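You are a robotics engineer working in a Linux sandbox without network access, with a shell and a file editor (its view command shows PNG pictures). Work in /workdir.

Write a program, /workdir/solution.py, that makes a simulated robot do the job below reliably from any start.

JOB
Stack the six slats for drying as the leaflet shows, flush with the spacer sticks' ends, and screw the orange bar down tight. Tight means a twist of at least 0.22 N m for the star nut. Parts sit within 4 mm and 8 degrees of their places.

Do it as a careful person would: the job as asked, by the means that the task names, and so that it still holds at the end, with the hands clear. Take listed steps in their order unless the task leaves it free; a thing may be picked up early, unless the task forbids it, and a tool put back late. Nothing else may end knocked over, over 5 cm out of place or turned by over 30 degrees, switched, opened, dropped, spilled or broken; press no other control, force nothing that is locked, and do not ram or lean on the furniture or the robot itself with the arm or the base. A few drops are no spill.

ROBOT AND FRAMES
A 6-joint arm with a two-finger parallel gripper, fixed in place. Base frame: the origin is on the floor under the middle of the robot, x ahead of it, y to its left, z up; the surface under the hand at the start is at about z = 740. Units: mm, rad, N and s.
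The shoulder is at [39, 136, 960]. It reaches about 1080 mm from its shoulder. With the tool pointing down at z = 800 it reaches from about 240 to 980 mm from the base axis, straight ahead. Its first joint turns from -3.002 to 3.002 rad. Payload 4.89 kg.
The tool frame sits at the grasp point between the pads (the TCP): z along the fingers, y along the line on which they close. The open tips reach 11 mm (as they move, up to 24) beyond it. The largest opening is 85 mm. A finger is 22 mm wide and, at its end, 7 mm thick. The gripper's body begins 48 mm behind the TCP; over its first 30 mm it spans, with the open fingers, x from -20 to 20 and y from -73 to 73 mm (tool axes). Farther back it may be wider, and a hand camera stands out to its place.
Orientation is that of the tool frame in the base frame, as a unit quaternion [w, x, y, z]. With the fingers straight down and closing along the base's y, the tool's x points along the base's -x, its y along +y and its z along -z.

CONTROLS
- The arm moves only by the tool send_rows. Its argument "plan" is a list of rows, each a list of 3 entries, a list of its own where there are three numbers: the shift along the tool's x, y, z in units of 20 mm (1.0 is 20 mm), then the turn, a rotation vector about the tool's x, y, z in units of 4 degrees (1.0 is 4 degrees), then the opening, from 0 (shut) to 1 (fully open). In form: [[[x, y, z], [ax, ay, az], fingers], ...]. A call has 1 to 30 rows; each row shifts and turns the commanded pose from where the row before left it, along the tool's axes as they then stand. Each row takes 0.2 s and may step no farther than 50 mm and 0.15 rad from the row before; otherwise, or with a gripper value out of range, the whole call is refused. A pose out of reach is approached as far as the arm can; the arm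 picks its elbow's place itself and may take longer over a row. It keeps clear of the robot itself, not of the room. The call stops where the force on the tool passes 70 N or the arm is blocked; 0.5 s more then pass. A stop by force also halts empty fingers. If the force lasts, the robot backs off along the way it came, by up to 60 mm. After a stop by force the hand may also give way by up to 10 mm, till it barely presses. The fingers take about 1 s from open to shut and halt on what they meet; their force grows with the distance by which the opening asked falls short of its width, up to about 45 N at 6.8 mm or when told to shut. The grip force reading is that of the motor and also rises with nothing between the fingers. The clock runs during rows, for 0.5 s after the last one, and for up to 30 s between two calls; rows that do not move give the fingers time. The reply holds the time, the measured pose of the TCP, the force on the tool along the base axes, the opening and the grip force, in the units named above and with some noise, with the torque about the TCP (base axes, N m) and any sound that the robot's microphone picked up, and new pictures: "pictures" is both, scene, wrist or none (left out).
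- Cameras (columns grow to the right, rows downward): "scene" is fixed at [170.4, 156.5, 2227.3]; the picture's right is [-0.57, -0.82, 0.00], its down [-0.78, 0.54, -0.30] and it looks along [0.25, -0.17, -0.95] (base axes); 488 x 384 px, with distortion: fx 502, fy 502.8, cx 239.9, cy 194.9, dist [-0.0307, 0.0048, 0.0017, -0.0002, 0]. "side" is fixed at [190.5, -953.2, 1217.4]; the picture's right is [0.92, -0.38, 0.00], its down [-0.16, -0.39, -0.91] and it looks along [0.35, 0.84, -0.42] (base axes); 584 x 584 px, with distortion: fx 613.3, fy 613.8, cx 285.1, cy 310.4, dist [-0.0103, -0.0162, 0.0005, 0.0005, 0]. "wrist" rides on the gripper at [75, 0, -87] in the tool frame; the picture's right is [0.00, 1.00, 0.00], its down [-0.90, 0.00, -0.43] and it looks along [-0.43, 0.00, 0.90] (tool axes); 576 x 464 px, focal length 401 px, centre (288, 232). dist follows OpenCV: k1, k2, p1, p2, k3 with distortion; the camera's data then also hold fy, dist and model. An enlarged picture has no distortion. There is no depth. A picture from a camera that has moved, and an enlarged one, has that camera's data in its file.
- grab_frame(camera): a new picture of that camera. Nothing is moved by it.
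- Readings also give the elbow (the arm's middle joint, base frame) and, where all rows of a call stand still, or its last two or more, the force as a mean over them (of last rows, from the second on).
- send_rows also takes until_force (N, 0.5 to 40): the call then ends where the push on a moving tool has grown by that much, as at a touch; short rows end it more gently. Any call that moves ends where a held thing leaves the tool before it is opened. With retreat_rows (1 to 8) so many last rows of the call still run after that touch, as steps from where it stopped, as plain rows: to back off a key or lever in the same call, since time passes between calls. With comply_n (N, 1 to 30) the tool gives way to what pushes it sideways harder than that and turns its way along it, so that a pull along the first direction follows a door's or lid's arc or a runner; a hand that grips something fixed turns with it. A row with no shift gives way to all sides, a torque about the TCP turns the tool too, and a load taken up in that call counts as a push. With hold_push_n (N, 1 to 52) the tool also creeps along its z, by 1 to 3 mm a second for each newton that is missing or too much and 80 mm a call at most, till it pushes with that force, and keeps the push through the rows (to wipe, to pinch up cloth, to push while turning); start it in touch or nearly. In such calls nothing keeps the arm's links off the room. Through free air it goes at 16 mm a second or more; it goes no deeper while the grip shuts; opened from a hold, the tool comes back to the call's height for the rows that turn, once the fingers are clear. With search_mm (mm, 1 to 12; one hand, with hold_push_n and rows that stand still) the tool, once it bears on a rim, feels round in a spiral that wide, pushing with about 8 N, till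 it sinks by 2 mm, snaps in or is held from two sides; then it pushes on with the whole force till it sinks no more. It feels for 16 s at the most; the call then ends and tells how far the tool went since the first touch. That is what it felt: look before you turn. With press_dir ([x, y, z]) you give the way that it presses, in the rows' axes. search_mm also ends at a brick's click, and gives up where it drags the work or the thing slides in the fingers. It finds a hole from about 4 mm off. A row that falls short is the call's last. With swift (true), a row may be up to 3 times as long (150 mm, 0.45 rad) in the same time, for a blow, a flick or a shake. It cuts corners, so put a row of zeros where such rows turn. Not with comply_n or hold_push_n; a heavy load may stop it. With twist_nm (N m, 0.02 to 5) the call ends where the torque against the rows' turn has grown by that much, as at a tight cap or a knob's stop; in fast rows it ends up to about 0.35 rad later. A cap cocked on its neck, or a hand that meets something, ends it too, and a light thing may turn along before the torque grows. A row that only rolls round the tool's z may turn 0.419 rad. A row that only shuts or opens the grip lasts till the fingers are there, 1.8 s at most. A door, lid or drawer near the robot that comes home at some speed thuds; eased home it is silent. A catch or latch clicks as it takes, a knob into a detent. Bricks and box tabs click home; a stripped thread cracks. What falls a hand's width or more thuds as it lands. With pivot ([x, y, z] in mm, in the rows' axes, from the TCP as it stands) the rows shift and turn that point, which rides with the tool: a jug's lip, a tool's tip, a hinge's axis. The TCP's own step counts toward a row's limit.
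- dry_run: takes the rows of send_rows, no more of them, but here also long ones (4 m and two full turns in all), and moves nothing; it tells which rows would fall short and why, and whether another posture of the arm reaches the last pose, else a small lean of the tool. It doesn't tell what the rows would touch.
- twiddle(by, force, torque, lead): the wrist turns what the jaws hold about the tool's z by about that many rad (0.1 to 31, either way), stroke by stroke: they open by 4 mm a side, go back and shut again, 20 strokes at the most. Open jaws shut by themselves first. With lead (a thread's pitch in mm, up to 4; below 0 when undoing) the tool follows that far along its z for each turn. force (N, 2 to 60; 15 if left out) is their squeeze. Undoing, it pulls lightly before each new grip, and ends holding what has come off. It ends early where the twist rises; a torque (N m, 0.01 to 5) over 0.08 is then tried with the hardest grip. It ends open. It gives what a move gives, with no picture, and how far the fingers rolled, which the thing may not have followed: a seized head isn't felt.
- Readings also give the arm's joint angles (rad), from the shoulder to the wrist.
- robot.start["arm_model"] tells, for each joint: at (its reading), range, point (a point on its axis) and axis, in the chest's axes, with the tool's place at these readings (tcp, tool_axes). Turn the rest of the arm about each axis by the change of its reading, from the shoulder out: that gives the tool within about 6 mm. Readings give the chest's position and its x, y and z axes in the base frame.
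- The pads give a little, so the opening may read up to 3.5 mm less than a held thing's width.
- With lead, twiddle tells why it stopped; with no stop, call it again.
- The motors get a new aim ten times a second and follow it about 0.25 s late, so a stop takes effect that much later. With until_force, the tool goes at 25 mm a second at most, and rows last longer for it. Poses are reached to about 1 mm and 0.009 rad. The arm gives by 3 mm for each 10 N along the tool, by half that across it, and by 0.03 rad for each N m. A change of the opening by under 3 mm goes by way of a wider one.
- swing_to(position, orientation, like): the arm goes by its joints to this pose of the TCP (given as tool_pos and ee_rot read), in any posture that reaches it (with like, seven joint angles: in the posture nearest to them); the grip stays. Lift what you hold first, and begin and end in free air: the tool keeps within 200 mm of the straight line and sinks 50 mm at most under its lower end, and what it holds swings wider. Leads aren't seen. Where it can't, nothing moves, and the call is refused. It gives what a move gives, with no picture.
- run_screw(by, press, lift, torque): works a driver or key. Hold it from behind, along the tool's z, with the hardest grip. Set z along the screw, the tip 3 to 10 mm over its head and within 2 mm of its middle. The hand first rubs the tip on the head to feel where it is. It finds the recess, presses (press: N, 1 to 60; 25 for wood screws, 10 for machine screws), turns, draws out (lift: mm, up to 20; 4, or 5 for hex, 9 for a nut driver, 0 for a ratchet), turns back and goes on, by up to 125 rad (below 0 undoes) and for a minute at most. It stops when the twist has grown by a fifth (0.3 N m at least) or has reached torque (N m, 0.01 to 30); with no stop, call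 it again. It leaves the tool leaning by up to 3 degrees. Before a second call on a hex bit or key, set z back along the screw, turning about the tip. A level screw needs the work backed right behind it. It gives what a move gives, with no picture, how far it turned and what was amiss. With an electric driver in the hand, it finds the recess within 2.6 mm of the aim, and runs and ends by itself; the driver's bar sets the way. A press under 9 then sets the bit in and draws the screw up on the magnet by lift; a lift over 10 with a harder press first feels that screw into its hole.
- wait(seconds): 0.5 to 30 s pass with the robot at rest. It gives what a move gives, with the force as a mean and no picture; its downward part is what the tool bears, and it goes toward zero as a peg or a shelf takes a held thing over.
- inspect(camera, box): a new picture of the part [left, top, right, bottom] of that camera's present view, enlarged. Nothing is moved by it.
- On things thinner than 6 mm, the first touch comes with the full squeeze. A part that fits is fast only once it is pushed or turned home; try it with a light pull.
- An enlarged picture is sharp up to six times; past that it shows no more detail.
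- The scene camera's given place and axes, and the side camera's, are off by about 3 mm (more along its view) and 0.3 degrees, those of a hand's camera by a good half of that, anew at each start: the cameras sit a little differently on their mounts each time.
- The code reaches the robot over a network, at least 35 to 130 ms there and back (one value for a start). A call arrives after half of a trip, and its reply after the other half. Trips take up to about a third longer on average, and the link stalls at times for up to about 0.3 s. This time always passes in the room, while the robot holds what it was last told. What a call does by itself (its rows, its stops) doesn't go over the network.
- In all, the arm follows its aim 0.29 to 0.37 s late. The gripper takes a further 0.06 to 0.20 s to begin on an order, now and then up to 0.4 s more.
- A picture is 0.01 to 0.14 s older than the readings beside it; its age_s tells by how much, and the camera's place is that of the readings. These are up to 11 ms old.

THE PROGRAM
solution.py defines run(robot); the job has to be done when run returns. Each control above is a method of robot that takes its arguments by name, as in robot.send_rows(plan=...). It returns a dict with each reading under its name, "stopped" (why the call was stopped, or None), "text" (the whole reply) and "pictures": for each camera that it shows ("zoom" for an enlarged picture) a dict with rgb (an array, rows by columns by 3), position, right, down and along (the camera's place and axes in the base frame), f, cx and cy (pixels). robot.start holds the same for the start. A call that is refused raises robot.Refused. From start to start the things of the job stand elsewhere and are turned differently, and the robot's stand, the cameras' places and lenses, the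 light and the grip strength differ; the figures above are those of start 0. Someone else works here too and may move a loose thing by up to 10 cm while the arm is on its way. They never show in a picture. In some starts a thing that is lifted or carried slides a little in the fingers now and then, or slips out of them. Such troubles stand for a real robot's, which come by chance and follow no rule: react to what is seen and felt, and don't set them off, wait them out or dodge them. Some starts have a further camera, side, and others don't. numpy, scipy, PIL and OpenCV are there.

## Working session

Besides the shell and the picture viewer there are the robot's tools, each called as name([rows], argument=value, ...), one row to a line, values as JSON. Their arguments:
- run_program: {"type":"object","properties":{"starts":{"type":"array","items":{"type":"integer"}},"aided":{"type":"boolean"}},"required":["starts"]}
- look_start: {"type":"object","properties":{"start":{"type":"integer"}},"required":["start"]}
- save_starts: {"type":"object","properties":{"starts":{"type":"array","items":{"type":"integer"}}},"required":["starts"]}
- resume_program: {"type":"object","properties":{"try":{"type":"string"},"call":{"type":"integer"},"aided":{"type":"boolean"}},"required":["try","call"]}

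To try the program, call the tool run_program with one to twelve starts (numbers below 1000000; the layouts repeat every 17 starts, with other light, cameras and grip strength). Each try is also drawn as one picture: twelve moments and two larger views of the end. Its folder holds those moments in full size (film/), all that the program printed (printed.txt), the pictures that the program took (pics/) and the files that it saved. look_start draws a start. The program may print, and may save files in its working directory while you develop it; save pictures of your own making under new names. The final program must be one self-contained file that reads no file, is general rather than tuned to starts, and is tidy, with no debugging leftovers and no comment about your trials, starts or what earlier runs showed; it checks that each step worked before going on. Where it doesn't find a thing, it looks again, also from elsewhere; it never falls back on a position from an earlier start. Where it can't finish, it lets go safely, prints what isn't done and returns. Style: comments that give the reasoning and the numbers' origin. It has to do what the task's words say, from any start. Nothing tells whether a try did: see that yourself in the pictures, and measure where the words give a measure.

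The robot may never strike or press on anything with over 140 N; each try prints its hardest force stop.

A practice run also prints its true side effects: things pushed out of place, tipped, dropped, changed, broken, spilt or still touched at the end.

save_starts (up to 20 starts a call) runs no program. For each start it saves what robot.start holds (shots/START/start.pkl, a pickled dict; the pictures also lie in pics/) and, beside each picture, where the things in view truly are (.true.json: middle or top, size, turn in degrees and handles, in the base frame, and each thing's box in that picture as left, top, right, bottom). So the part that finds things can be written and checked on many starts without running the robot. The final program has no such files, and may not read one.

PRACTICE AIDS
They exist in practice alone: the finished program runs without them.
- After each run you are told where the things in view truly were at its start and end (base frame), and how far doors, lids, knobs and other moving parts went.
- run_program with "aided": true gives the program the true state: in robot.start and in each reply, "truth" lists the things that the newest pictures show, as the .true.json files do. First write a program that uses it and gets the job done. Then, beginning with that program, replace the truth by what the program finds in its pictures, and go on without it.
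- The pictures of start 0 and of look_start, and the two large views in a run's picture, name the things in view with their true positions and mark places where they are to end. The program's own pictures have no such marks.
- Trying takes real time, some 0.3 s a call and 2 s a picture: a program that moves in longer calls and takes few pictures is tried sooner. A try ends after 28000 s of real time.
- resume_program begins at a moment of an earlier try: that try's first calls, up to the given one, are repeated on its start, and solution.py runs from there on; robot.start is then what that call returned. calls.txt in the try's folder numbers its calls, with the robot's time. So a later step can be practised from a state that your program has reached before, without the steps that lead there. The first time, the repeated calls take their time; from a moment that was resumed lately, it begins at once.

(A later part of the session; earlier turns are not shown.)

View /tmp/m.png

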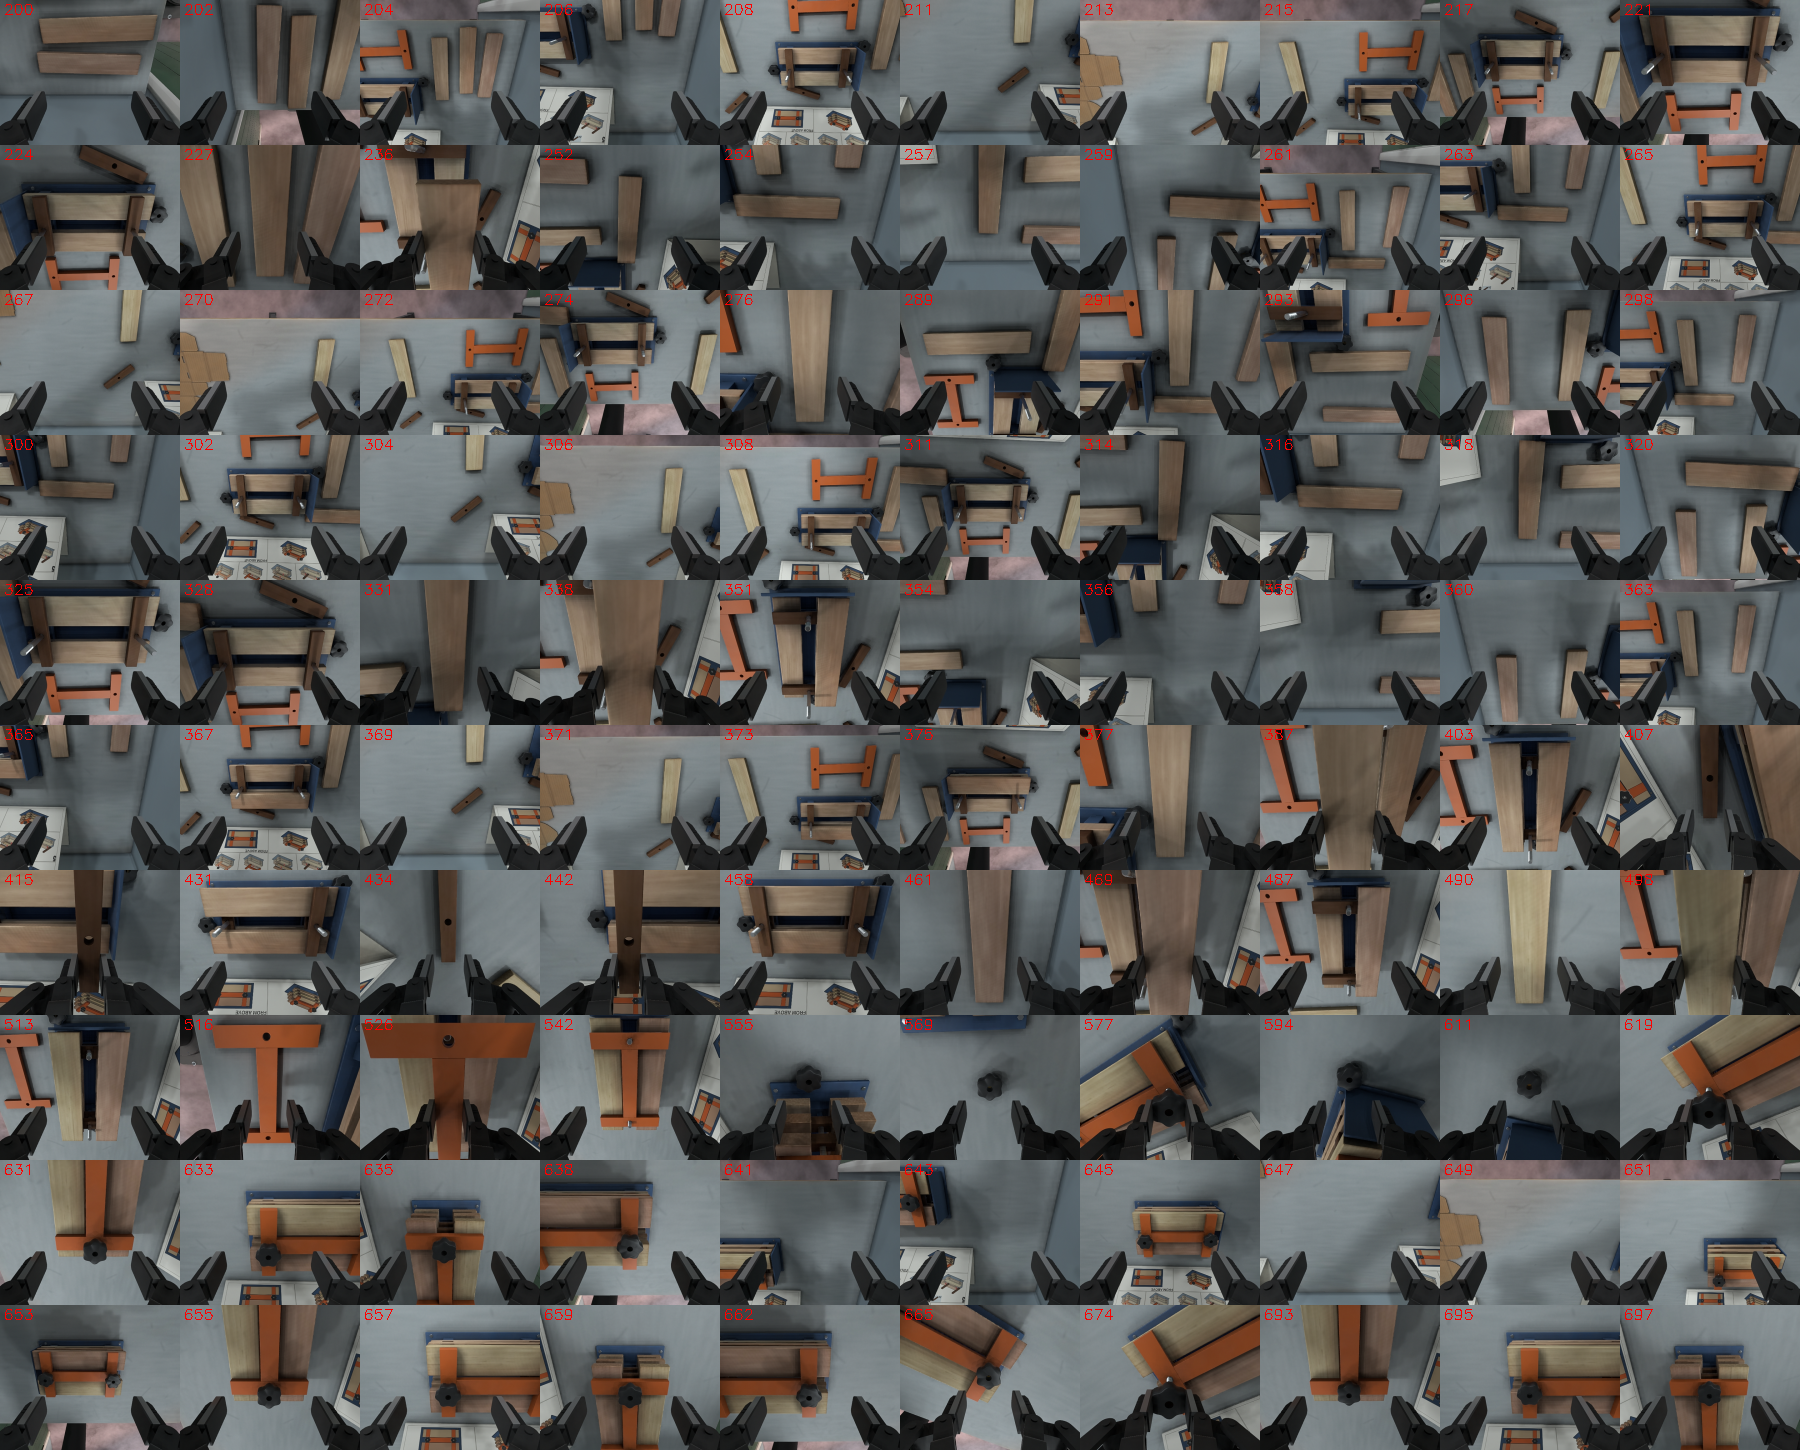

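```bash
cd /workdir/runs/026_start123; grep -n twiddle calls.txt | cut -d: -f2 | tr '\n' ';'; echo; sed -n 572,604p calls.txt | tr '\n' ';'; cat pics/619_wrist.json; echo; cat pics/674_wrist.json
```

```text
531 1262.8 s twiddle;532 1331.8 s twiddle;533 1369.6 s twiddle;625 1665.0 s twiddle;626 1733.7 s twiddle;627 1788.5 s twiddle;659 1876.5 s twiddle;672 1909.8 s twiddle;
572 1454.5 s send_rows;573 1458.1 s send_rows;574 1459.1 s send_rows;575 1462.7 s send_rows;576 1463.6 s send_rows;577 1470.5 s send_rows;578 1472.8 s send_rows;579 1473.7 s send_rows;580 1479.7 s send_rows;581 1480.7 s send_rows;582 1483.1 s send_rows;583 1484.0 s send_rows;584 1486.8 s send_rows;585 1487.8 s send_rows;586 1491.0 s send_rows;587 1491.9 s send_rows;588 1494.3 s send_rows;589 1495.2 s send_rows;590 1498.4 s send_rows;591 1499.4 s send_rows;592 1505.5 s send_rows;593 1506.5 s send_rows;594 1527.9 s send_rows;595 1528.8 s send_rows;596 1532.4 s send_rows;597 1533.4 s send_rows;598 1537.0 s send_rows;599 1537.9 s send_rows;600 1544.7 s send_rows;601 1547.1 s send_rows;602 1548.0 s send_rows;603 1561.0 s send_rows;604 1562.0 s send_rows;{"position": [542.9, 356.7, 995.5], "right": [-0.2574, 0.9663, -0.0031], "down": [0.8721, 0.2337, 0.4298], "along": [0.416, 0.1079, -0.9029], "f": 400.6, "cx": 288.0, "cy": 232.0, "age_s": 0.042}
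{"position": [544.2, 355.0, 995.9], "right": [-0.2603, 0.9655, 0.0022], "down": [0.8714, 0.2339, 0.4314], "along": [0.4159, 0.1142, -0.9022], "f": 400.6, "cx": 288.0, "cy": 232.0, "age_s": 0.027}
```

```bash
cd /workdir/runs/026_start123; sed -n 552,571p calls.txt | tr '\n' ';'; echo;  sed -n 512,533p calls.txt | tr '\n' ';'; echo; sed -n 612,626p calls.txt | tr '\n' ';'
```

```text
552 1404.1 s send_rows;553 1405.5 s send_rows;554 1406.5 s send_rows;555 1407.5 s send_rows;556 1410.6 s send_rows;557 1411.5 s send_rows;558 1413.3 s send_rows;559 1417.5 s send_rows;560 1418.5 s send_rows;561 1419.8 s send_rows;562 1420.7 s send_rows;563 1421.6 s send_rows;564 1422.6 s send_rows;565 1427.0 s send_rows;566 1444.4 s send_rows;567 1446.4 s send_rows;568 1447.3 s send_rows;569 1448.7 s send_rows;570 1450.2 s send_rows;571 1453.6 s send_rows;
512 1157.4 s send_rows;513 1158.3 s send_rows;514 1159.8 s send_rows;515 1160.7 s send_rows;516 1161.7 s send_rows;517 1164.8 s send_rows;518 1165.8 s send_rows;519 1167.7 s send_rows;520 1171.7 s send_rows;521 1172.7 s send_rows;522 1174.1 s send_rows;523 1175.1 s send_rows;524 1178.8 s send_rows;525 1189.6 s send_rows;526 1191.1 s send_rows;527 1192.1 s send_rows;528 1193.0 s send_rows;529 1194.0 s send_rows;530 1195.0 s send_rows;531 1262.8 s twiddle;532 1331.8 s twiddle;533 1369.6 s twiddle;
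612 1577.5 s send_rows;613 1578.5 s send_rows;614 1579.7 s send_rows;615 1580.7 s send_rows;616 1581.6 s send_rows;617 1582.6 s send_rows;618 1587.0 s send_rows;619 1591.2 s send_rows;620 1592.8 s send_rows;621 1593.8 s send_rows;622 1594.7 s send_rows;623 1595.7 s send_rows;624 1596.6 s send_rows;625 1665.0 s twiddle;626 1733.7 s twiddle;
```

```bash
cd /workdir; cat > solution.py <<'E'
def run(robot):
    r=robot.start; print(r['text'])
    w=r['width']
    for k in range(2):
        r=robot.send_rows(plan=[[[0,0,0],[0,0,0],(w+7.5)/85]]*3); print(r['text'])
E
```

```text
(no output)
```

resume_program(try="026_start123", call=566)

```text
start 123: the program ran to its end; ended at 1215 s after 2 calls; force stops 7, the hardest at 105 N; side effects: none; picture: runs/028_start123/film.png
truly, at the start (base frame, mm): fresh sawn slat middle [329.0, 513.0, 747.0], turned 46.0 degrees; fresh sawn slat middle [601.0, 181.0, 747.0], turned -127.0 degrees; spacer stick middle [413.0, 737.0, 747.0], turned -23.0 degrees; spacer stick middle [668.0, 481.0, 747.0], turned 114.0 degrees; fresh sawn slat middle [243.0, 555.0, 747.0], turned 47.0 degrees; fresh sawn slat middle [706.0, 152.0, 747.0], turned 48.0 degrees; spacer stick middle [474.0, 653.0, 747.0], turned 48.0 degrees; spacer stick middle [897.0, 327.0, 747.0], turned -2.0 degrees; fresh sawn slat middle [202.0, 620.0, 747.0], turned 44.0 degrees; fresh sawn slat middle [896.0, 72.0, 747.0], turned 25.0 degrees; press bar middle [418.0, 318.0, 746.0], turned -43.0 degrees; star nut middle [402.0, 493.0, 751.0], turned -148.0 degrees; star nut middle [671.0, 342.0, 751.0], turned -107.0 degrees
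truly, at the end (base frame, mm): fresh sawn slat middle [324.0, 516.0, 747.0], turned 36.0 degrees; fresh sawn slat middle [527.0, 407.0, 771.0], turned 135.0 degrees; spacer stick middle [495.0, 496.0, 786.0], turned 45.0 degrees; spacer stick middle [668.0, 481.0, 747.0], turned 114.0 degrees; fresh sawn slat middle [582.0, 462.0, 800.0], turned -45.0 degrees; fresh sawn slat middle [706.0, 152.0, 747.0], turned 48.0 degrees; spacer stick middle [616.0, 375.0, 786.0], turned 45.0 degrees; spacer stick middle [897.0, 327.0, 747.0], turned -2.0 degrees; fresh sawn slat middle [195.0, 634.0, 747.0], turned 46.0 degrees; fresh sawn slat middle [584.0, 463.0, 771.0], turned -45.0 degrees; press bar middle [418.0, 318.0, 746.0], turned -43.0 degrees; star nut middle [402.0, 493.0, 751.0], turned -148.0 degrees; star nut middle [671.0, 342.0, 751.0], turned -107.0 degrees; workshop door lever middle [-130.0, 467.0, 1021.0], turned to -0.0 degrees (shut 0.0, open 40.0)
truly, parts that move: workshop door lever turns from 0 (shut) to 40 (open) degrees: -0 at the start, -0 to -0 on the way, -0 at the end; brown mailer left inner wall turns from 90 (shut) to 0 (open) degrees: 0 at the start, 0 to 0 on the way, 0 at the end; brown mailer left wall top turns from 90 (shut) to 0 (open) degrees: 0 at the start, 0 to 0 on the way, 0 at the end; brown mailer left back ear turns from 90 (shut) to 0 (open) degrees: 0 at the start, 0 to 0 on the way, 0 at the end; brown mailer left front ear turns from 90 (shut) to 0 (open) degrees: -0 at the start, -0 to -0 on the way, -0 at the end; workshop door turns from 0 (shut) to 100 (open) degrees: 0 at the start, 0 to 0 on the way, -0 at the end
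t: 1212.0
tool_pos: [-77.7, 393.5, 1428.7]
ee_rot: [-0.127, -0.332, 0.926, 0.131]
wrist_force: [0.8, -0.4, -0.4]
mean force: [0.07, 0.2, -0.13]
ft_torque: [0.01, 0.03, 0.01]
width: 0.0
grasp_force: 22.5
joint angles: [1.356, -0.131, 0.0, 0.963, 0.925, 1.215, 0.684]
elbow: [39.4, -55.4, 1381.6]
joints allow a turn about the tool's z of: [2.269, -3.665]
chest position: [-0.1, 0.1, 960.1]
chest axes: [[1.0, 0.0, 0.0], [0.0, 1.0, 0.0], [0.0, 0.0, 1.0]]
stops so far: 7, the hardest at 105 N
t: 1213.6
tool_pos: [-77.8, 393.5, 1428.7]
ee_rot: [-0.127, -0.332, 0.926, 0.131]
wrist_force: [-0.1, -0.2, -0.7]
mean force: [-0.07, 0.18, -0.03]
ft_torque: [0.01, 0.01, 0.01]
width: 7.7
grasp_force: 0.0
joint angles: [1.356, -0.131, 0.0, 0.963, 0.925, 1.215, 0.684]
elbow: [39.4, -55.4, 1381.6]
joints allow a turn about the tool's z of: [2.269, -3.665]
chest position: [-0.1, 0.1, 960.1]
chest axes: [[1.0, 0.0, 0.0], [0.0, 1.0, 0.0], [0.0, 0.0, 1.0]]
stops so far: 7, the hardest at 105 N
t: 1214.9
tool_pos: [-77.7, 393.6, 1428.7]
ee_rot: [-0.127, -0.332, 0.926, 0.131]
wrist_force: [-0.4, 0.2, 0.0]
mean force: [-0.21, 0.23, 0.03]
ft_torque: [0.0, 0.0, -0.04]
width: 7.7
grasp_force: 0.0
joint angles: [1.356, -0.131, 0.0, 0.963, 0.925, 1.215, 0.684]
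elbow: [39.4, -55.4, 1381.6]
joints allow a turn about the tool's z of: [2.269, -3.665]
chest position: [-0.1, 0.1, 960.1]
chest axes: [[1.0, 0.0, 0.0], [0.0, 1.0, 0.0], [0.0, 0.0, 1.0]]
stops so far: 7, the hardest at 105 N
```

```bash
cd /workdir; cp dev/final_v1.py solution.py
```

```text
(no output)
```

```bash
cd /workdir && cmp solution.py dev/final_v1.py && echo same && cat dev/unaided.txt && cat dev/chk.py && ls tries 2>/dev/null | tail -30; ls
```

```text
same
104 worst mm 1.6 deg 0.0
109 worst mm 1.8 deg 0.0
115 worst mm 1.4 deg 0.0
116 worst mm 1.5 deg 0.0
117 worst mm 1.5 deg 0.2
118 worst mm 1.4 deg 0.8
119 worst mm 1.5 deg 0.0
120 worst mm 1.6 deg 1.0
122 worst mm 1.6 deg 0.0
123 worst mm 1.4 deg 0.0
124 worst mm 2.9 deg 1.0
127 worst mm 1.9 deg 0.0
import sys,numpy as np
# line: start | slats | sticks | bar | nuts ; each x,y,z,yaw
for l in sys.stdin:
    if not l.strip(): continue
    n,*G=l.split('|'); S,K,B,N=[np.array([[float(v) for v in p.split(',')] for p in g.split()]) for g in G]
    o=N[:,:2].mean(0); d=N[1,:2]-N[0,:2]; d/=np.linalg.norm(d); R=np.array([d,[-d[1],d[0]]]); a=np.degrees(np.arctan2(d[1],d[0]))
    T=[[(0,y,771.5+29*c) for c in range(3) for y in(40,-40)],[(x,0,786+29*c) for c in range(2) for x in(85,-85)],[(0,0,843)],[(85,0,860),(-85,0,860)]]
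    E=[];A=[]
    for P,t,y in zip((S,K,B,N),T,(0,90,0,None)):
        q=np.c_[(P[:,:2]-o)@R.T,P[:,2]]; D=np.linalg.norm(q[:,None]-np.array(t),axis=2)
        assert len(P)==len(t) and len(set(D.argmin(1)))==len(t); E+=list(D.min(1))
        if y is not None: A+=list(abs((P[:,3]-a-y+90)%180-90))
    print(n,'worst mm %.1f deg %.1f'%(max(E),max(A)))
__pycache__
dev
pics
runs
shots
solution.py
src
start0
```

run_program(starts=[125,128,129,130,131])

```text
start 125: the program ran to its end; ended at 1392 s after 494 calls; force stops 0; side effects: none; picture: runs/029_start125/film.png
truly, at the start (base frame, mm): fresh sawn slat middle [343.0, 458.0, 747.0], turned 51.0 degrees; fresh sawn slat middle [650.0, 144.0, 747.0], turned 45.0 degrees; spacer stick middle [518.0, 589.0, 747.0], turned -26.0 degrees; spacer stick middle [742.0, 433.0, 747.0], turned 124.0 degrees; fresh sawn slat middle [302.0, 547.0, 747.0], turned 41.0 degrees; fresh sawn slat middle [720.0, 109.0, 747.0], turned 47.0 degrees; spacer stick middle [512.0, 758.0, 747.0], turned 95.0 degrees; spacer stick middle [948.0, 335.0, 747.0], turned -157.0 degrees; fresh sawn slat middle [237.0, 630.0, 747.0], turned -145.0 degrees; fresh sawn slat middle [820.0, 22.0, 747.0], turned -150.0 degrees; press bar middle [486.0, 294.0, 746.0], turned -46.0 degrees; star nut middle [392.0, 397.0, 751.0], turned -97.0 degrees; star nut middle [565.0, 164.0, 751.0], turned 39.0 degrees; workshop door lever middle [-94.0, 432.0, 1021.0], turned to -0.0 degrees (shut 0.0, open 40.0)
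truly, at the end (base frame, mm): fresh sawn slat middle [564.0, 371.0, 771.0], turned -45.0 degrees; fresh sawn slat middle [618.0, 428.0, 829.0], turned -45.0 degrees; spacer stick middle [531.0, 460.0, 815.0], turned -135.0 degrees; spacer stick middle [531.0, 460.0, 786.0], turned 42.0 degrees; fresh sawn slat middle [620.0, 428.0, 771.0], turned -45.0 degrees; fresh sawn slat middle [561.0, 371.0, 800.0], turned -45.0 degrees; spacer stick middle [651.0, 340.0, 786.0], turned 45.0 degrees; spacer stick middle [651.0, 340.0, 814.0], turned -135.0 degrees; fresh sawn slat middle [563.0, 371.0, 829.0], turned 135.0 degrees; fresh sawn slat middle [618.0, 428.0, 800.0], turned 135.0 degrees; press bar middle [590.0, 400.0, 842.0], turned -45.0 degrees; star nut middle [650.0, 340.0, 859.0], turned -121.0 degrees; star nut middle [530.0, 460.0, 860.0], turned 37.0 degrees
truly, parts that move: workshop door lever turns from 0 (shut) to 40 (open) degrees: -0 at the start, -0 to -0 on the way, -0 at the end; brown mailer left inner wall turns from 90 (shut) to 0 (open) degrees: 0 at the start, 0 to 0 on the way, 0 at the end; brown mailer left wall top turns from 90 (shut) to 0 (open) degrees: 0 at the start, 0 to 0 on the way, 0 at the end; brown mailer left outer wall turns from 90 (shut) to 0 (open) degrees: 0 at the start, 0 to 0 on the way, 0 at the end; brown mailer left front ear turns from 90 (shut) to 0 (open) degrees: -0 at the start, -0 to -0 on the way, -0 at the end
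Trying again: the fingers met something at the slat.
Done: the slats are stacked and both star nuts are tight.

start 128: the program ran to its end; ended at 1233 s after 440 calls; force stops 0; side effects: none; picture: runs/029_start128/film.png
truly, at the start (base frame, mm): fresh sawn slat middle [548.0, 82.0, 747.0], turned 4.0 degrees; fresh sawn slat middle [518.0, -309.0, 747.0], turned 2.0 degrees; spacer stick middle [704.0, 194.0, 747.0], turned -93.0 degrees; spacer stick middle [738.0, -229.0, 747.0], turned -108.0 degrees; fresh sawn slat middle [519.0, 197.0, 747.0], turned 1.0 degrees; fresh sawn slat middle [545.0, -382.0, 747.0], turned 1.0 degrees; spacer stick middle [814.0, 282.0, 747.0], turned 4.0 degrees; spacer stick middle [746.0, -377.0, 747.0], turned -87.0 degrees; fresh sawn slat middle [593.0, 319.0, 747.0], turned 170.0 degrees; fresh sawn slat middle [581.0, -497.0, 747.0], turned -12.0 degrees; press bar middle [483.0, -87.0, 746.0], turned -95.0 degrees; star nut middle [762.0, 74.0, 751.0], turned 8.0 degrees; star nut middle [566.0, -232.0, 751.0], turned -174.0 degrees
truly, at the end (base frame, mm): fresh sawn slat middle [610.0, -86.0, 771.0], turned -90.0 degrees; fresh sawn slat middle [690.0, -85.0, 800.0], turned -90.0 degrees; spacer stick middle [650.0, 0.0, 786.0], turned 0.0 degrees; spacer stick middle [650.0, -170.0, 786.0], turned 0.0 degrees; fresh sawn slat middle [689.0, -86.0, 829.0], turned -90.0 degrees; fresh sawn slat middle [611.0, -86.0, 829.0], turned -90.0 degrees; spacer stick middle [650.0, -171.0, 814.0], turned 0.0 degrees; spacer stick middle [649.0, 0.0, 815.0], turned 0.0 degrees; fresh sawn slat middle [609.0, -85.0, 800.0], turned 90.0 degrees; fresh sawn slat middle [690.0, -86.0,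 771.0], turned -90.0 degrees; press bar middle [649.0, -85.0, 842.0], turned 90.0 degrees; star nut middle [650.0, 0.0, 859.0], turned -137.0 degrees; star nut middle [650.0, -170.0, 859.0], turned 129.0 degrees; leaflet middle [932.0, -34.0, 873.0], turned -92.0 degrees
truly, parts that move: workshop door lever turns from 0 (shut) to 40 (open) degrees: -0 at the start, -0 to -0 on the way, -0 at the end; brown mailer left inner wall turns from 90 (shut) to 0 (open) degrees: 0 at the start, 0 to 0 on the way, 0 at the end; brown mailer left wall top turns from 90 (shut) to 0 (open) degrees: 0 at the start, 0 to 0 on the way, 0 at the end; brown mailer left outer wall turns from 90 (shut) to 0 (open) degrees: 0 at the start, 0 to 0 on the way, 0 at the end
Done: the slats are stacked and both star nuts are tight.

start 129: the program ran to its end; ended at 1340 s after 472 calls; force stops 0; side effects: none; picture: runs/029_start129/film.png
truly, at the start (base frame, mm): fresh sawn slat middle [381.0, 623.0, 747.0], turned 47.0 degrees; fresh sawn slat middle [661.0, 311.0, 747.0], turned 42.0 degrees; spacer stick middle [443.0, 820.0, 747.0], turned -46.0 degrees; spacer stick middle [844.0, 446.0, 747.0], turned -52.0 degrees; fresh sawn slat middle [305.0, 668.0, 747.0], turned 39.0 degrees; fresh sawn slat middle [728.0, 235.0, 747.0], turned -132.0 degrees; spacer stick middle [519.0, 893.0, 747.0], turned -179.0 degrees; spacer stick middle [988.0, 335.0, 747.0], turned -121.0 degrees; fresh sawn slat middle [215.0, 757.0, 747.0], turned 40.0 degrees; fresh sawn slat middle [829.0, 111.0, 747.0], turned 95.0 degrees; press bar middle [470.0, 421.0, 746.0], turned -45.0 degrees; star nut middle [378.0, 514.0, 751.0], turned 41.0 degrees; star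 nut middle [611.0, 361.0, 751.0], turned 69.0 degrees
truly, at the end (base frame, mm): fresh sawn slat middle [619.0, 569.0, 829.0], turned -45.0 degrees; fresh sawn slat middle [619.0, 570.0, 800.0], turned -45.0 degrees; spacer stick middle [531.0, 601.0, 786.0], turned 45.0 degrees; spacer stick middle [651.0, 481.0, 786.0], turned -135.0 degrees; fresh sawn slat middle [562.0, 513.0, 771.0], turned -45.0 degrees; fresh sawn slat middle [562.0, 513.0, 800.0], turned 135.0 degrees; spacer stick middle [650.0, 481.0, 814.0], turned -135.0 degrees; spacer stick middle [531.0, 601.0, 815.0], turned -135.0 degrees; fresh sawn slat middle [563.0, 513.0, 829.0], turned -45.0 degrees; fresh sawn slat middle [619.0, 571.0, 771.0], turned -45.0 degrees; press bar middle [591.0, 541.0, 842.0], turned -45.0 degrees; star nut middle [530.0, 601.0, 859.0], turned -32.0 degrees; star nut middle [651.0, 481.0, 859.0], turned -64.0 degrees
truly, parts that move: workshop door lever turns from 0 (shut) to 40 (open) degrees: -0 at the start, -0 to -0 on the way, -0 at the end; brown mailer left inner wall turns from 90 (shut) to 0 (open) degrees: 0 at the start, 0 to 0 on the way, 0 at the end; brown mailer left wall top turns from 90 (shut) to 0 (open) degrees: 0 at the start, 0 to 0 on the way, 0 at the end; brown mailer left outer wall turns from 90 (shut) to 0 (open) degrees: 0 at the start, 0 to 0 on the way, 0 at the end; brown mailer left front ear turns from 90 (shut) to 0 (open) degrees: -0 at the start, -0 to -0 on the way, -0 at the end; brown mailer left lid wing turns from 90 (shut) to 0 (open) degrees: 0 at the start, 0 to 0 on the way, 0 at the end; brown mailer left back ear turns from 90 (shut) to 0 (open) degrees: 0 at the start, 0 to 0 on the way, 0 at the end
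Trying again: stopped in row 16: the held thing left the tool.
Done: the slats are stacked and both star nuts are tight.

start 130: the program ran to its end; ended at 1199 s after 408 calls; force stops 0; side effects: none; picture: runs/029_start130/film.png
truly, at the start (base frame, mm): fresh sawn slat middle [366.0, 484.0, 747.0], turned 65.0 degrees; fresh sawn slat middle [627.0, 220.0, 747.0], turned 39.0 degrees; spacer stick middle [537.0, 615.0, 747.0], turned -179.0 degrees; spacer stick middle [790.0, 272.0, 747.0], turned -47.0 degrees; fresh sawn slat middle [278.0, 589.0, 747.0], turned 50.0 degrees; fresh sawn slat middle [677.0, 151.0, 747.0], turned 43.0 degrees; spacer stick middle [486.0, 751.0, 747.0], turned 44.0 degrees; spacer stick middle [880.0, 374.0, 747.0], turned 38.0 degrees; fresh sawn slat middle [370.0, 829.0, 747.0], turned 48.0 degrees; fresh sawn slat middle [739.0, 85.0, 747.0], turned 50.0 degrees; press bar middle [460.0, 293.0, 746.0], turned -53.0 degrees; star nut middle [151.0, 608.0, 751.0], turned -63.0 degrees; star nut middle [791.0, 29.0, 751.0], turned 83.0 degrees
truly, at the end (base frame, mm): fresh sawn slat middle [583.0, 463.0, 829.0], turned -45.0 degrees; fresh sawn slat middle [527.0, 406.0, 771.0], turned -45.0 degrees; spacer stick middle [494.0, 495.0, 815.0], turned -135.0 degrees; spacer stick middle [495.0, 495.0, 786.0], turned 45.0 degrees; fresh sawn slat middle [584.0, 463.0, 800.0], turned -45.0 degrees; fresh sawn slat middle [527.0, 406.0, 800.0], turned -45.0 degrees; spacer stick middle [615.0, 374.0, 786.0], turned 45.0 degrees; spacer stick middle [615.0, 375.0, 814.0], turned -135.0 degrees; fresh sawn slat middle [528.0, 407.0, 829.0], turned -45.0 degrees; fresh sawn slat middle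 [583.0, 463.0, 771.0], turned -45.0 degrees; press bar middle [555.0, 435.0, 842.0], turned 135.0 degrees; star nut middle [495.0, 495.0, 860.0], turned 95.0 degrees; star nut middle [615.0, 375.0, 859.0], turned 60.0 degrees
truly, parts that move: workshop door lever turns from 0 (shut) to 40 (open) degrees: -0 at the start, -0 to -0 on the way, -0 at the end; brown mailer left inner wall turns from 90 (shut) to 0 (open) degrees: 0 at the start, 0 to 0 on the way, 0 at the end; brown mailer left wall top turns from 90 (shut) to 0 (open) degrees: 0 at the start, 0 to 0 on the way, 0 at the end; brown mailer left lid wing turns from 90 (shut) to 0 (open) degrees: 0 at the start, 0 to 0 on the way, 0 at the end
Done: the slats are stacked and both star nuts are tight.

start 131: the program ran to its end; ended at 1367 s after 502 calls; force stops 0; side effects: none; picture: runs/029_start131/film.png
truly, at the start (base frame, mm): fresh sawn slat middle [368.0, 554.0, 747.0], turned 44.0 degrees; fresh sawn slat middle [665.0, 237.0, 747.0], turned 46.0 degrees; spacer stick middle [441.0, 702.0, 747.0], turned -45.0 degrees; spacer stick middle [802.0, 370.0, 747.0], turned -46.0 degrees; fresh sawn slat middle [306.0, 606.0, 747.0], turned 47.0 degrees; fresh sawn slat middle [709.0, 169.0, 747.0], turned 49.0 degrees; spacer stick middle [523.0, 713.0, 747.0], turned -46.0 degrees; spacer stick middle [965.0, 427.0, 747.0], turned 44.0 degrees; fresh sawn slat middle [329.0, 794.0, 747.0], turned 28.0 degrees; fresh sawn slat middle [941.0, 203.0, 747.0], turned -149.0 degrees; press bar middle [465.0, 341.0, 746.0], turned 143.0 degrees; star nut middle [338.0, 417.0, 751.0], turned -46.0 degrees; star nut middle [557.0, 218.0, 751.0], turned 51.0 degrees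; workshop door lever middle [-94.0, 502.0, 1021.0], turned to -0.0 degrees (shut 0.0, open 40.0)
truly, at the end (base frame, mm): fresh sawn slat middle [619.0, 498.0, 800.0], turned -45.0 degrees; fresh sawn slat middle [561.0, 442.0, 800.0], turned -45.0 degrees; spacer stick middle [531.0, 530.0, 815.0], turned 45.0 degrees; spacer stick middle [531.0, 530.0, 786.0], turned 44.0 degrees; fresh sawn slat middle [563.0, 442.0, 771.0], turned -45.0 degrees; fresh sawn slat middle [619.0, 499.0, 829.0], turned -45.0 degrees; spacer stick middle [651.0, 411.0, 786.0], turned -135.0 degrees; spacer stick middle [650.0, 411.0, 814.0], turned 45.0 degrees; fresh sawn slat middle [562.0, 443.0, 829.0], turned -45.0 degrees; fresh sawn slat middle [619.0, 498.0, 771.0], turned 135.0 degrees; press bar middle [590.0, 471.0, 842.0], turned 135.0 degrees; star nut middle [530.0, 530.0, 860.0], turned -27.0 degrees; star nut middle [651.0, 410.0, 859.0], turned -17.0 degrees
truly, parts that move: workshop door lever turns from 0 (shut) to 40 (open) degrees: -0 at the start, -0 to -0 on the way, -0 at the end; brown mailer left inner wall turns from 90 (shut) to 0 (open) degrees: 0 at the start, 0 to 0 on the way, 0 at the end; brown mailer left wall top turns from 90 (shut) to 0 (open) degrees: 0 at the start, 0 to 0 on the way, 0 at the end; brown mailer left back ear turns from 90 (shut) to 0 (open) degrees: 0 at the start, 0 to 0 on the way, 0 at the end; brown mailer left outer wall turns from 90 (shut) to 0 (open) degrees: 0 at the start, 0 to 0 on the way, 0 at the end; brown mailer left front ear turns from 90 (shut) to 0 (open) degrees: -0 at the start, -0 to -0 on the way, -0 at the end
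Trying again: the fingers met something at the spacer stick.
Done: the slats are stacked and both star nuts are tight.
```

```bash
cd /workdir && python3 dev/chk.py <<'EOF' | tee -a dev/unaided.txt
125 | 564,371,771,-45 618,428,829,-45 620,428,771,-45 561,371,800,-45 563,371,829,135 618,428,800,135 | 531,460,815,-135 531,460,786,42 651,340,786,45 651,340,814,-135 | 590,400,842,-45 | 650,340,859,-121 530,460,860,37
128 | 610,-86,771,-90 690,-85,800,-90 689,-86,829,-90 611,-86,829,-90 609,-85,800,90 690,-86,771,-90 | 650,0,786,0 650,-170,786,0 650,-171,814,0 649,0,815,0 | 649,-85,842,90 | 650,0,859,-137 650,-170,859,129
129 | 619,569,829,-45 619,570,800,-45 562,513,771,-45 562,513,800,135 563,513,829,-45 619,571,771,-45 | 531,601,786,45 651,481,786,-135 650,481,814,-135 531,601,815,-135 | 591,541,842,-45 | 530,601,859,-32 651,481,859,-64
130 | 583,463,829,-45 527,406,771,-45 584,463,800,-45 527,406,800,-45 528,407,829,-45 583,463,771,-45 | 494,495,815,-135 495,495,786,45 615,374,786,45 615,375,814,-135 | 555,435,842,135 | 495,495,860,95 615,375,859,60
131 | 619,498,800,-45 561,442,800,-45 563,442,771,-45 619,499,829,-45 562,443,829,-45 619,498,771,135 | 531,530,815,45 531,530,786,44 651,411,786,-135 650,411,814,45 | 590,471,842,135 | 530,530,860,-27 651,410,859,-17
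EOF
cat dev/ends.py; for s in 125 128 129 130 131; do echo == $s; cat runs/029_start$s/printed.txt; ls runs/029_start$s; done; python3 dev/ends.py 029
```

```text
125  worst mm 2.4 deg 3.0
128  worst mm 1.5 deg 0.0
129  worst mm 1.7 deg 0.2
130  worst mm 1.4 deg 0.0
131  worst mm 1.6 deg 1.2
import sys,glob,cv2,numpy as np
ims=[]
for d in sorted(glob.glob(f'/workdir/runs/{sys.argv[1]}_start*')):
    im=cv2.imread(sorted(glob.glob(d+'/pics/*_wrist.png'),key=lambda f:int(f.split('/')[-1].split('_')[0]))[-1])[100:400,90:490].copy()
    cv2.putText(im,d.split('start')[-1],(5,20),0,.7,(0,0,255),2); ims.append(im)
while len(ims)%3: ims.append(ims[0]*0)
cv2.imwrite('/tmp/m.png',np.vstack([np.hstack(ims[i:i+3]) for i in range(0,len(ims),3)]))
== 125
Trying again: the fingers met something at the slat.
Done: the slats are stacked and both star nuts are tight.
calls.txt
film
film.png
pics
printed.txt
solution.py
== 128
Done: the slats are stacked and both star nuts are tight.
calls.txt
film
film.png
pics
printed.txt
solution.py
== 129
Trying again: stopped in row 16: the held thing left the tool.
Done: the slats are stacked and both star nuts are tight.
calls.txt
film
film.png
pics
printed.txt
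solution.py
== 130
Done: the slats are stacked and both star nuts are tight.
calls.txt
film
film.png
pics
printed.txt
solution.py
== 131
Trying again: the fingers met something at the spacer stick.
Done: the slats are stacked and both star nuts are tight.
calls.txt
film
film.png
pics
printed.txt
solution.py
```

View /tmp/m.png

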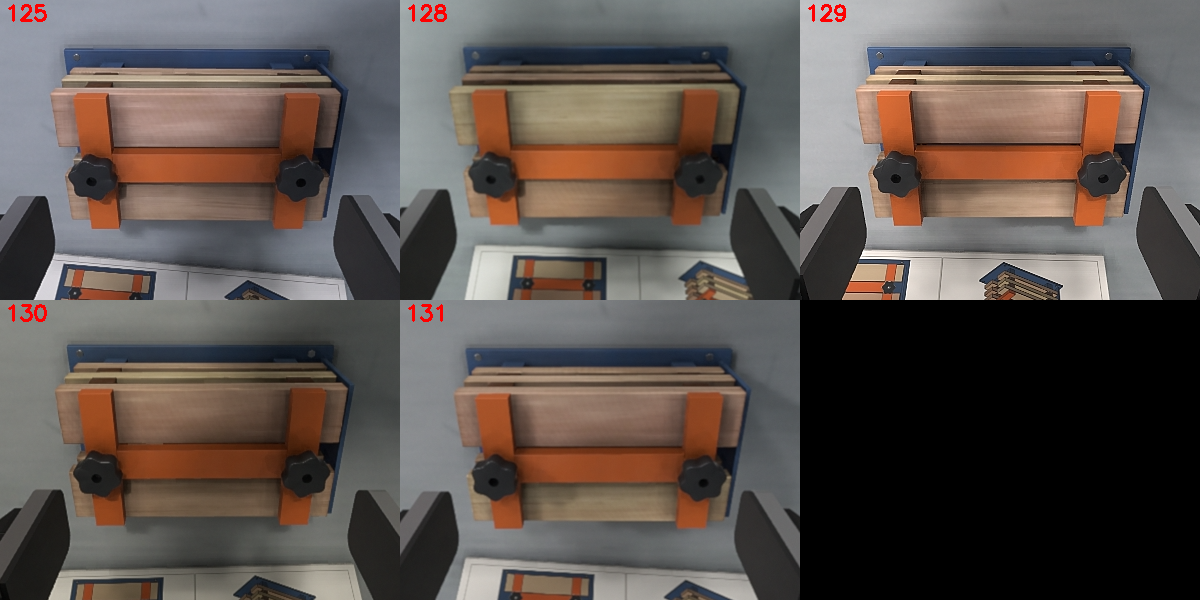

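```bash
cd /workdir && head -c 1500 runs/029_start125/calls.txt; echo; for s in 125 128 129 130 131; do echo == $s; grep -n -i "twiddle" runs/029_start$s/calls.txt | cut -c1-260; done; grep -n "met something" -B25 -A8 solution.py | sed -n 1,120p
```

```text
1 0.1 s grab_frame
2 5.8 s send_rows
3 6.7 s send_rows
4 12.8 s send_rows
5 13.7 s send_rows
6 16.1 s send_rows
7 17.0 s send_rows
8 19.8 s send_rows
9 20.7 s send_rows
10 23.9 s send_rows
11 24.9 s send_rows
12 27.2 s send_rows
13 28.2 s send_rows
14 31.2 s send_rows
15 32.1 s send_rows
16 38.1 s send_rows
17 39.0 s send_rows
18 46.8 s send_rows
19 47.7 s send_rows
20 51.3 s send_rows
21 52.3 s send_rows
22 55.9 s send_rows
23 56.8 s send_rows
24 60.4 s send_rows
25 61.3 s send_rows
26 81.3 s send_rows
27 86.2 s send_rows
28 87.2 s send_rows
29 88.6 s send_rows
30 89.5 s send_rows
31 92.6 s send_rows
32 93.6 s send_rows
33 95.3 s send_rows
34 99.9 s send_rows
35 100.8 s send_rows
36 101.8 s send_rows
37 108.5 s send_rows
38 109.9 s send_rows
39 112.7 s send_rows
40 113.7 s send_rows
41 114.6 s send_rows
42 119.3 s send_rows
43 120.2 s send_rows
44 121.2 s send_rows
45 122.1 s send_rows
46 123.0 s send_rows
47 125.0 s send_rows
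48 126.5 s send_rows
49 128.4 s send_rows
50 130.4 s send_rows
51 131.3 s send_rows
52 132.4 s send_rows
53 137.0 s send_rows
54 138.0 s send_rows
55 139.4 s send_rows
56 140.3 s send_rows
57 143.4 s send_rows
58 144.4 s send_rows
59 146.1 s send_rows
60 150.9 s send_rows
61 151.8 s send_rows
62 152.9 s send_rows
63 159.6 s send_rows
64 160.8 s send_rows
65 164.2 s send_rows
66 165.1 s send_rows
67 166.0 s send_rows
68 166.9 s send_rows
69 171.7 s send_rows
70 172.6 s send_rows
71 173.6 s send_rows
72 175.6 s send_rows
73 177.1 s send_rows
74 179.0 s s
== 125
438:438 999.5 s twiddle
439:439 1065.3 s twiddle
440:440 1102.6 s twiddle
462:462 1208.6 s twiddle
463:463 1276.3 s twiddle
464:464 1321.7 s twiddle
474:474 1344.8 s twiddle
487:487 1377.2 s twiddle
== 128
381:381 841.7 s twiddle
382:382 910.9 s twiddle
383:383 950.0 s twiddle
407:407 1055.7 s twiddle
408:408 1124.3 s twiddle
409:409 1161.0 s twiddle
419:419 1184.7 s twiddle
433:433 1218.5 s twiddle
== 129
423:423 960.6 s twiddle
424:424 1027.1 s twiddle
425:425 1065.5 s twiddle
444:444 1168.5 s twiddle
445:445 1236.8 s twiddle
446:446 1274.5 s twiddle
454:454 1296.1 s twiddle
465:465 1325.8 s twiddle
== 130
351:351 811.3 s twiddle
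352:352 876.6 s twiddle
353:353 912.9 s twiddle
376:376 1015.9 s twiddle
377:377 1082.7 s twiddle
378:378 1128.9 s twiddle
387:387 1151.8 s twiddle
401:401 1184.2 s twiddle
== 131
448:448 971.9 s twiddle
449:449 1036.8 s twiddle
450:450 1074.7 s twiddle
470:470 1173.5 s twiddle
471:471 1240.2 s twiddle
472:472 1294.4 s twiddle
482:482 1319.5 s twiddle
495:495 1352.2 s twiddle
1400-            view, points = hand.look(), part.points()
1401-            seen = self.locate(part, [view])
1402-            hidden = view.sees(points, self.solids(but=part)).sum() < 0.7 * view.sees(points).sum()
1403-            if hidden or seen.support < 0.45:
1404-                seen = self.locate(part, self.look_round(part.middle()) or [view])
1405-                if seen.support < 0.45:
1406-                    self.loose.remove(part)
1407-                    raise Setback(f"the {kind.name} is not where it was")
1408-                hand.opening = grasp.opening
1409-                self.travel(above)
1410-            elif part.freedom() is FALLEN:
1411-                return grasp    # one picture cannot better what four sides have shown
1412-            moved, part.pose = seen.strays(part), seen.pose
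1413-            if moved < 4:
1414-                return grasp
1415-        raise Setback(f"the {kind.name} is not seen clearly")
1416-
1417-    def take(self, part, raised=0.0):
1418-        hand, kind = self.hand, part.kind
1419-        grasp = self.approach(part, raised)
1420-        tool = grasp.over(part)
1421-        self.failed.append(tool)
1422-        hand.move(grasp.over(part, 28), 16.0)
1423-        hand.settle(grasp.over(part, 28), 0.8)
1424-        if hand.feel(tool, 2.5, 6.0):
1425:            raise Setback(f"the fingers met something at the {kind.name}")
1426-        hand.settle(tool, 0.8)
1427-        hand.grip(0.0)
1428-        # The pads give by up to 3.5 mm; a nut is 33 mm between its lobes and 38 mm over them.
1429-        least, most = (29, 40) if kind is NUT else (grasp.side.width - 4.5, grasp.side.width + 2)
1430-        if not least < hand.width < most:
1431-            hand.grip(grasp.opening)
1432-            raise Setback(f"the fingers did not close on the {kind.name}")
1433-        self.failed.pop()
```

```bash
cd /workdir && grep -n -i "def tighten" -A70 solution.py | head -130; grep -n -i "start [0-9]\|trial\|earlier run\|debug\|truth\|open(\|pickle\|imwrite" solution.py
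```

```text
451:        def misses(trial):
452:            moved = pose @ twist(trial)
670:            trial = poses @ middle @ about_middle(steps[:, :3], Rotation.from_rotvec(steps[:, 3:]))
671:            new = rate(trial, maps)
672:            poses[new > rating], rating = trial[new > rating], np.maximum(new, rating)
719:    def cameras(trial):
720:        to_jig = inverse(frame @ flat(trial[0], trial[1], 0, trial[2]))
721:        return [to_jig @ camera @ twist(trial[3:]) for camera in given]
733:        def misses(trial):
737:                in zip(views, cameras(trial), found)])
1687:    def reopen(self, step, part):
1726:                    self.reopen(step, None)
1731:                self.reopen(step, seen)
1759:            self.reopen(step, step.part)
1823:            self.reopen(placed[-1], placed[-1].part)
```

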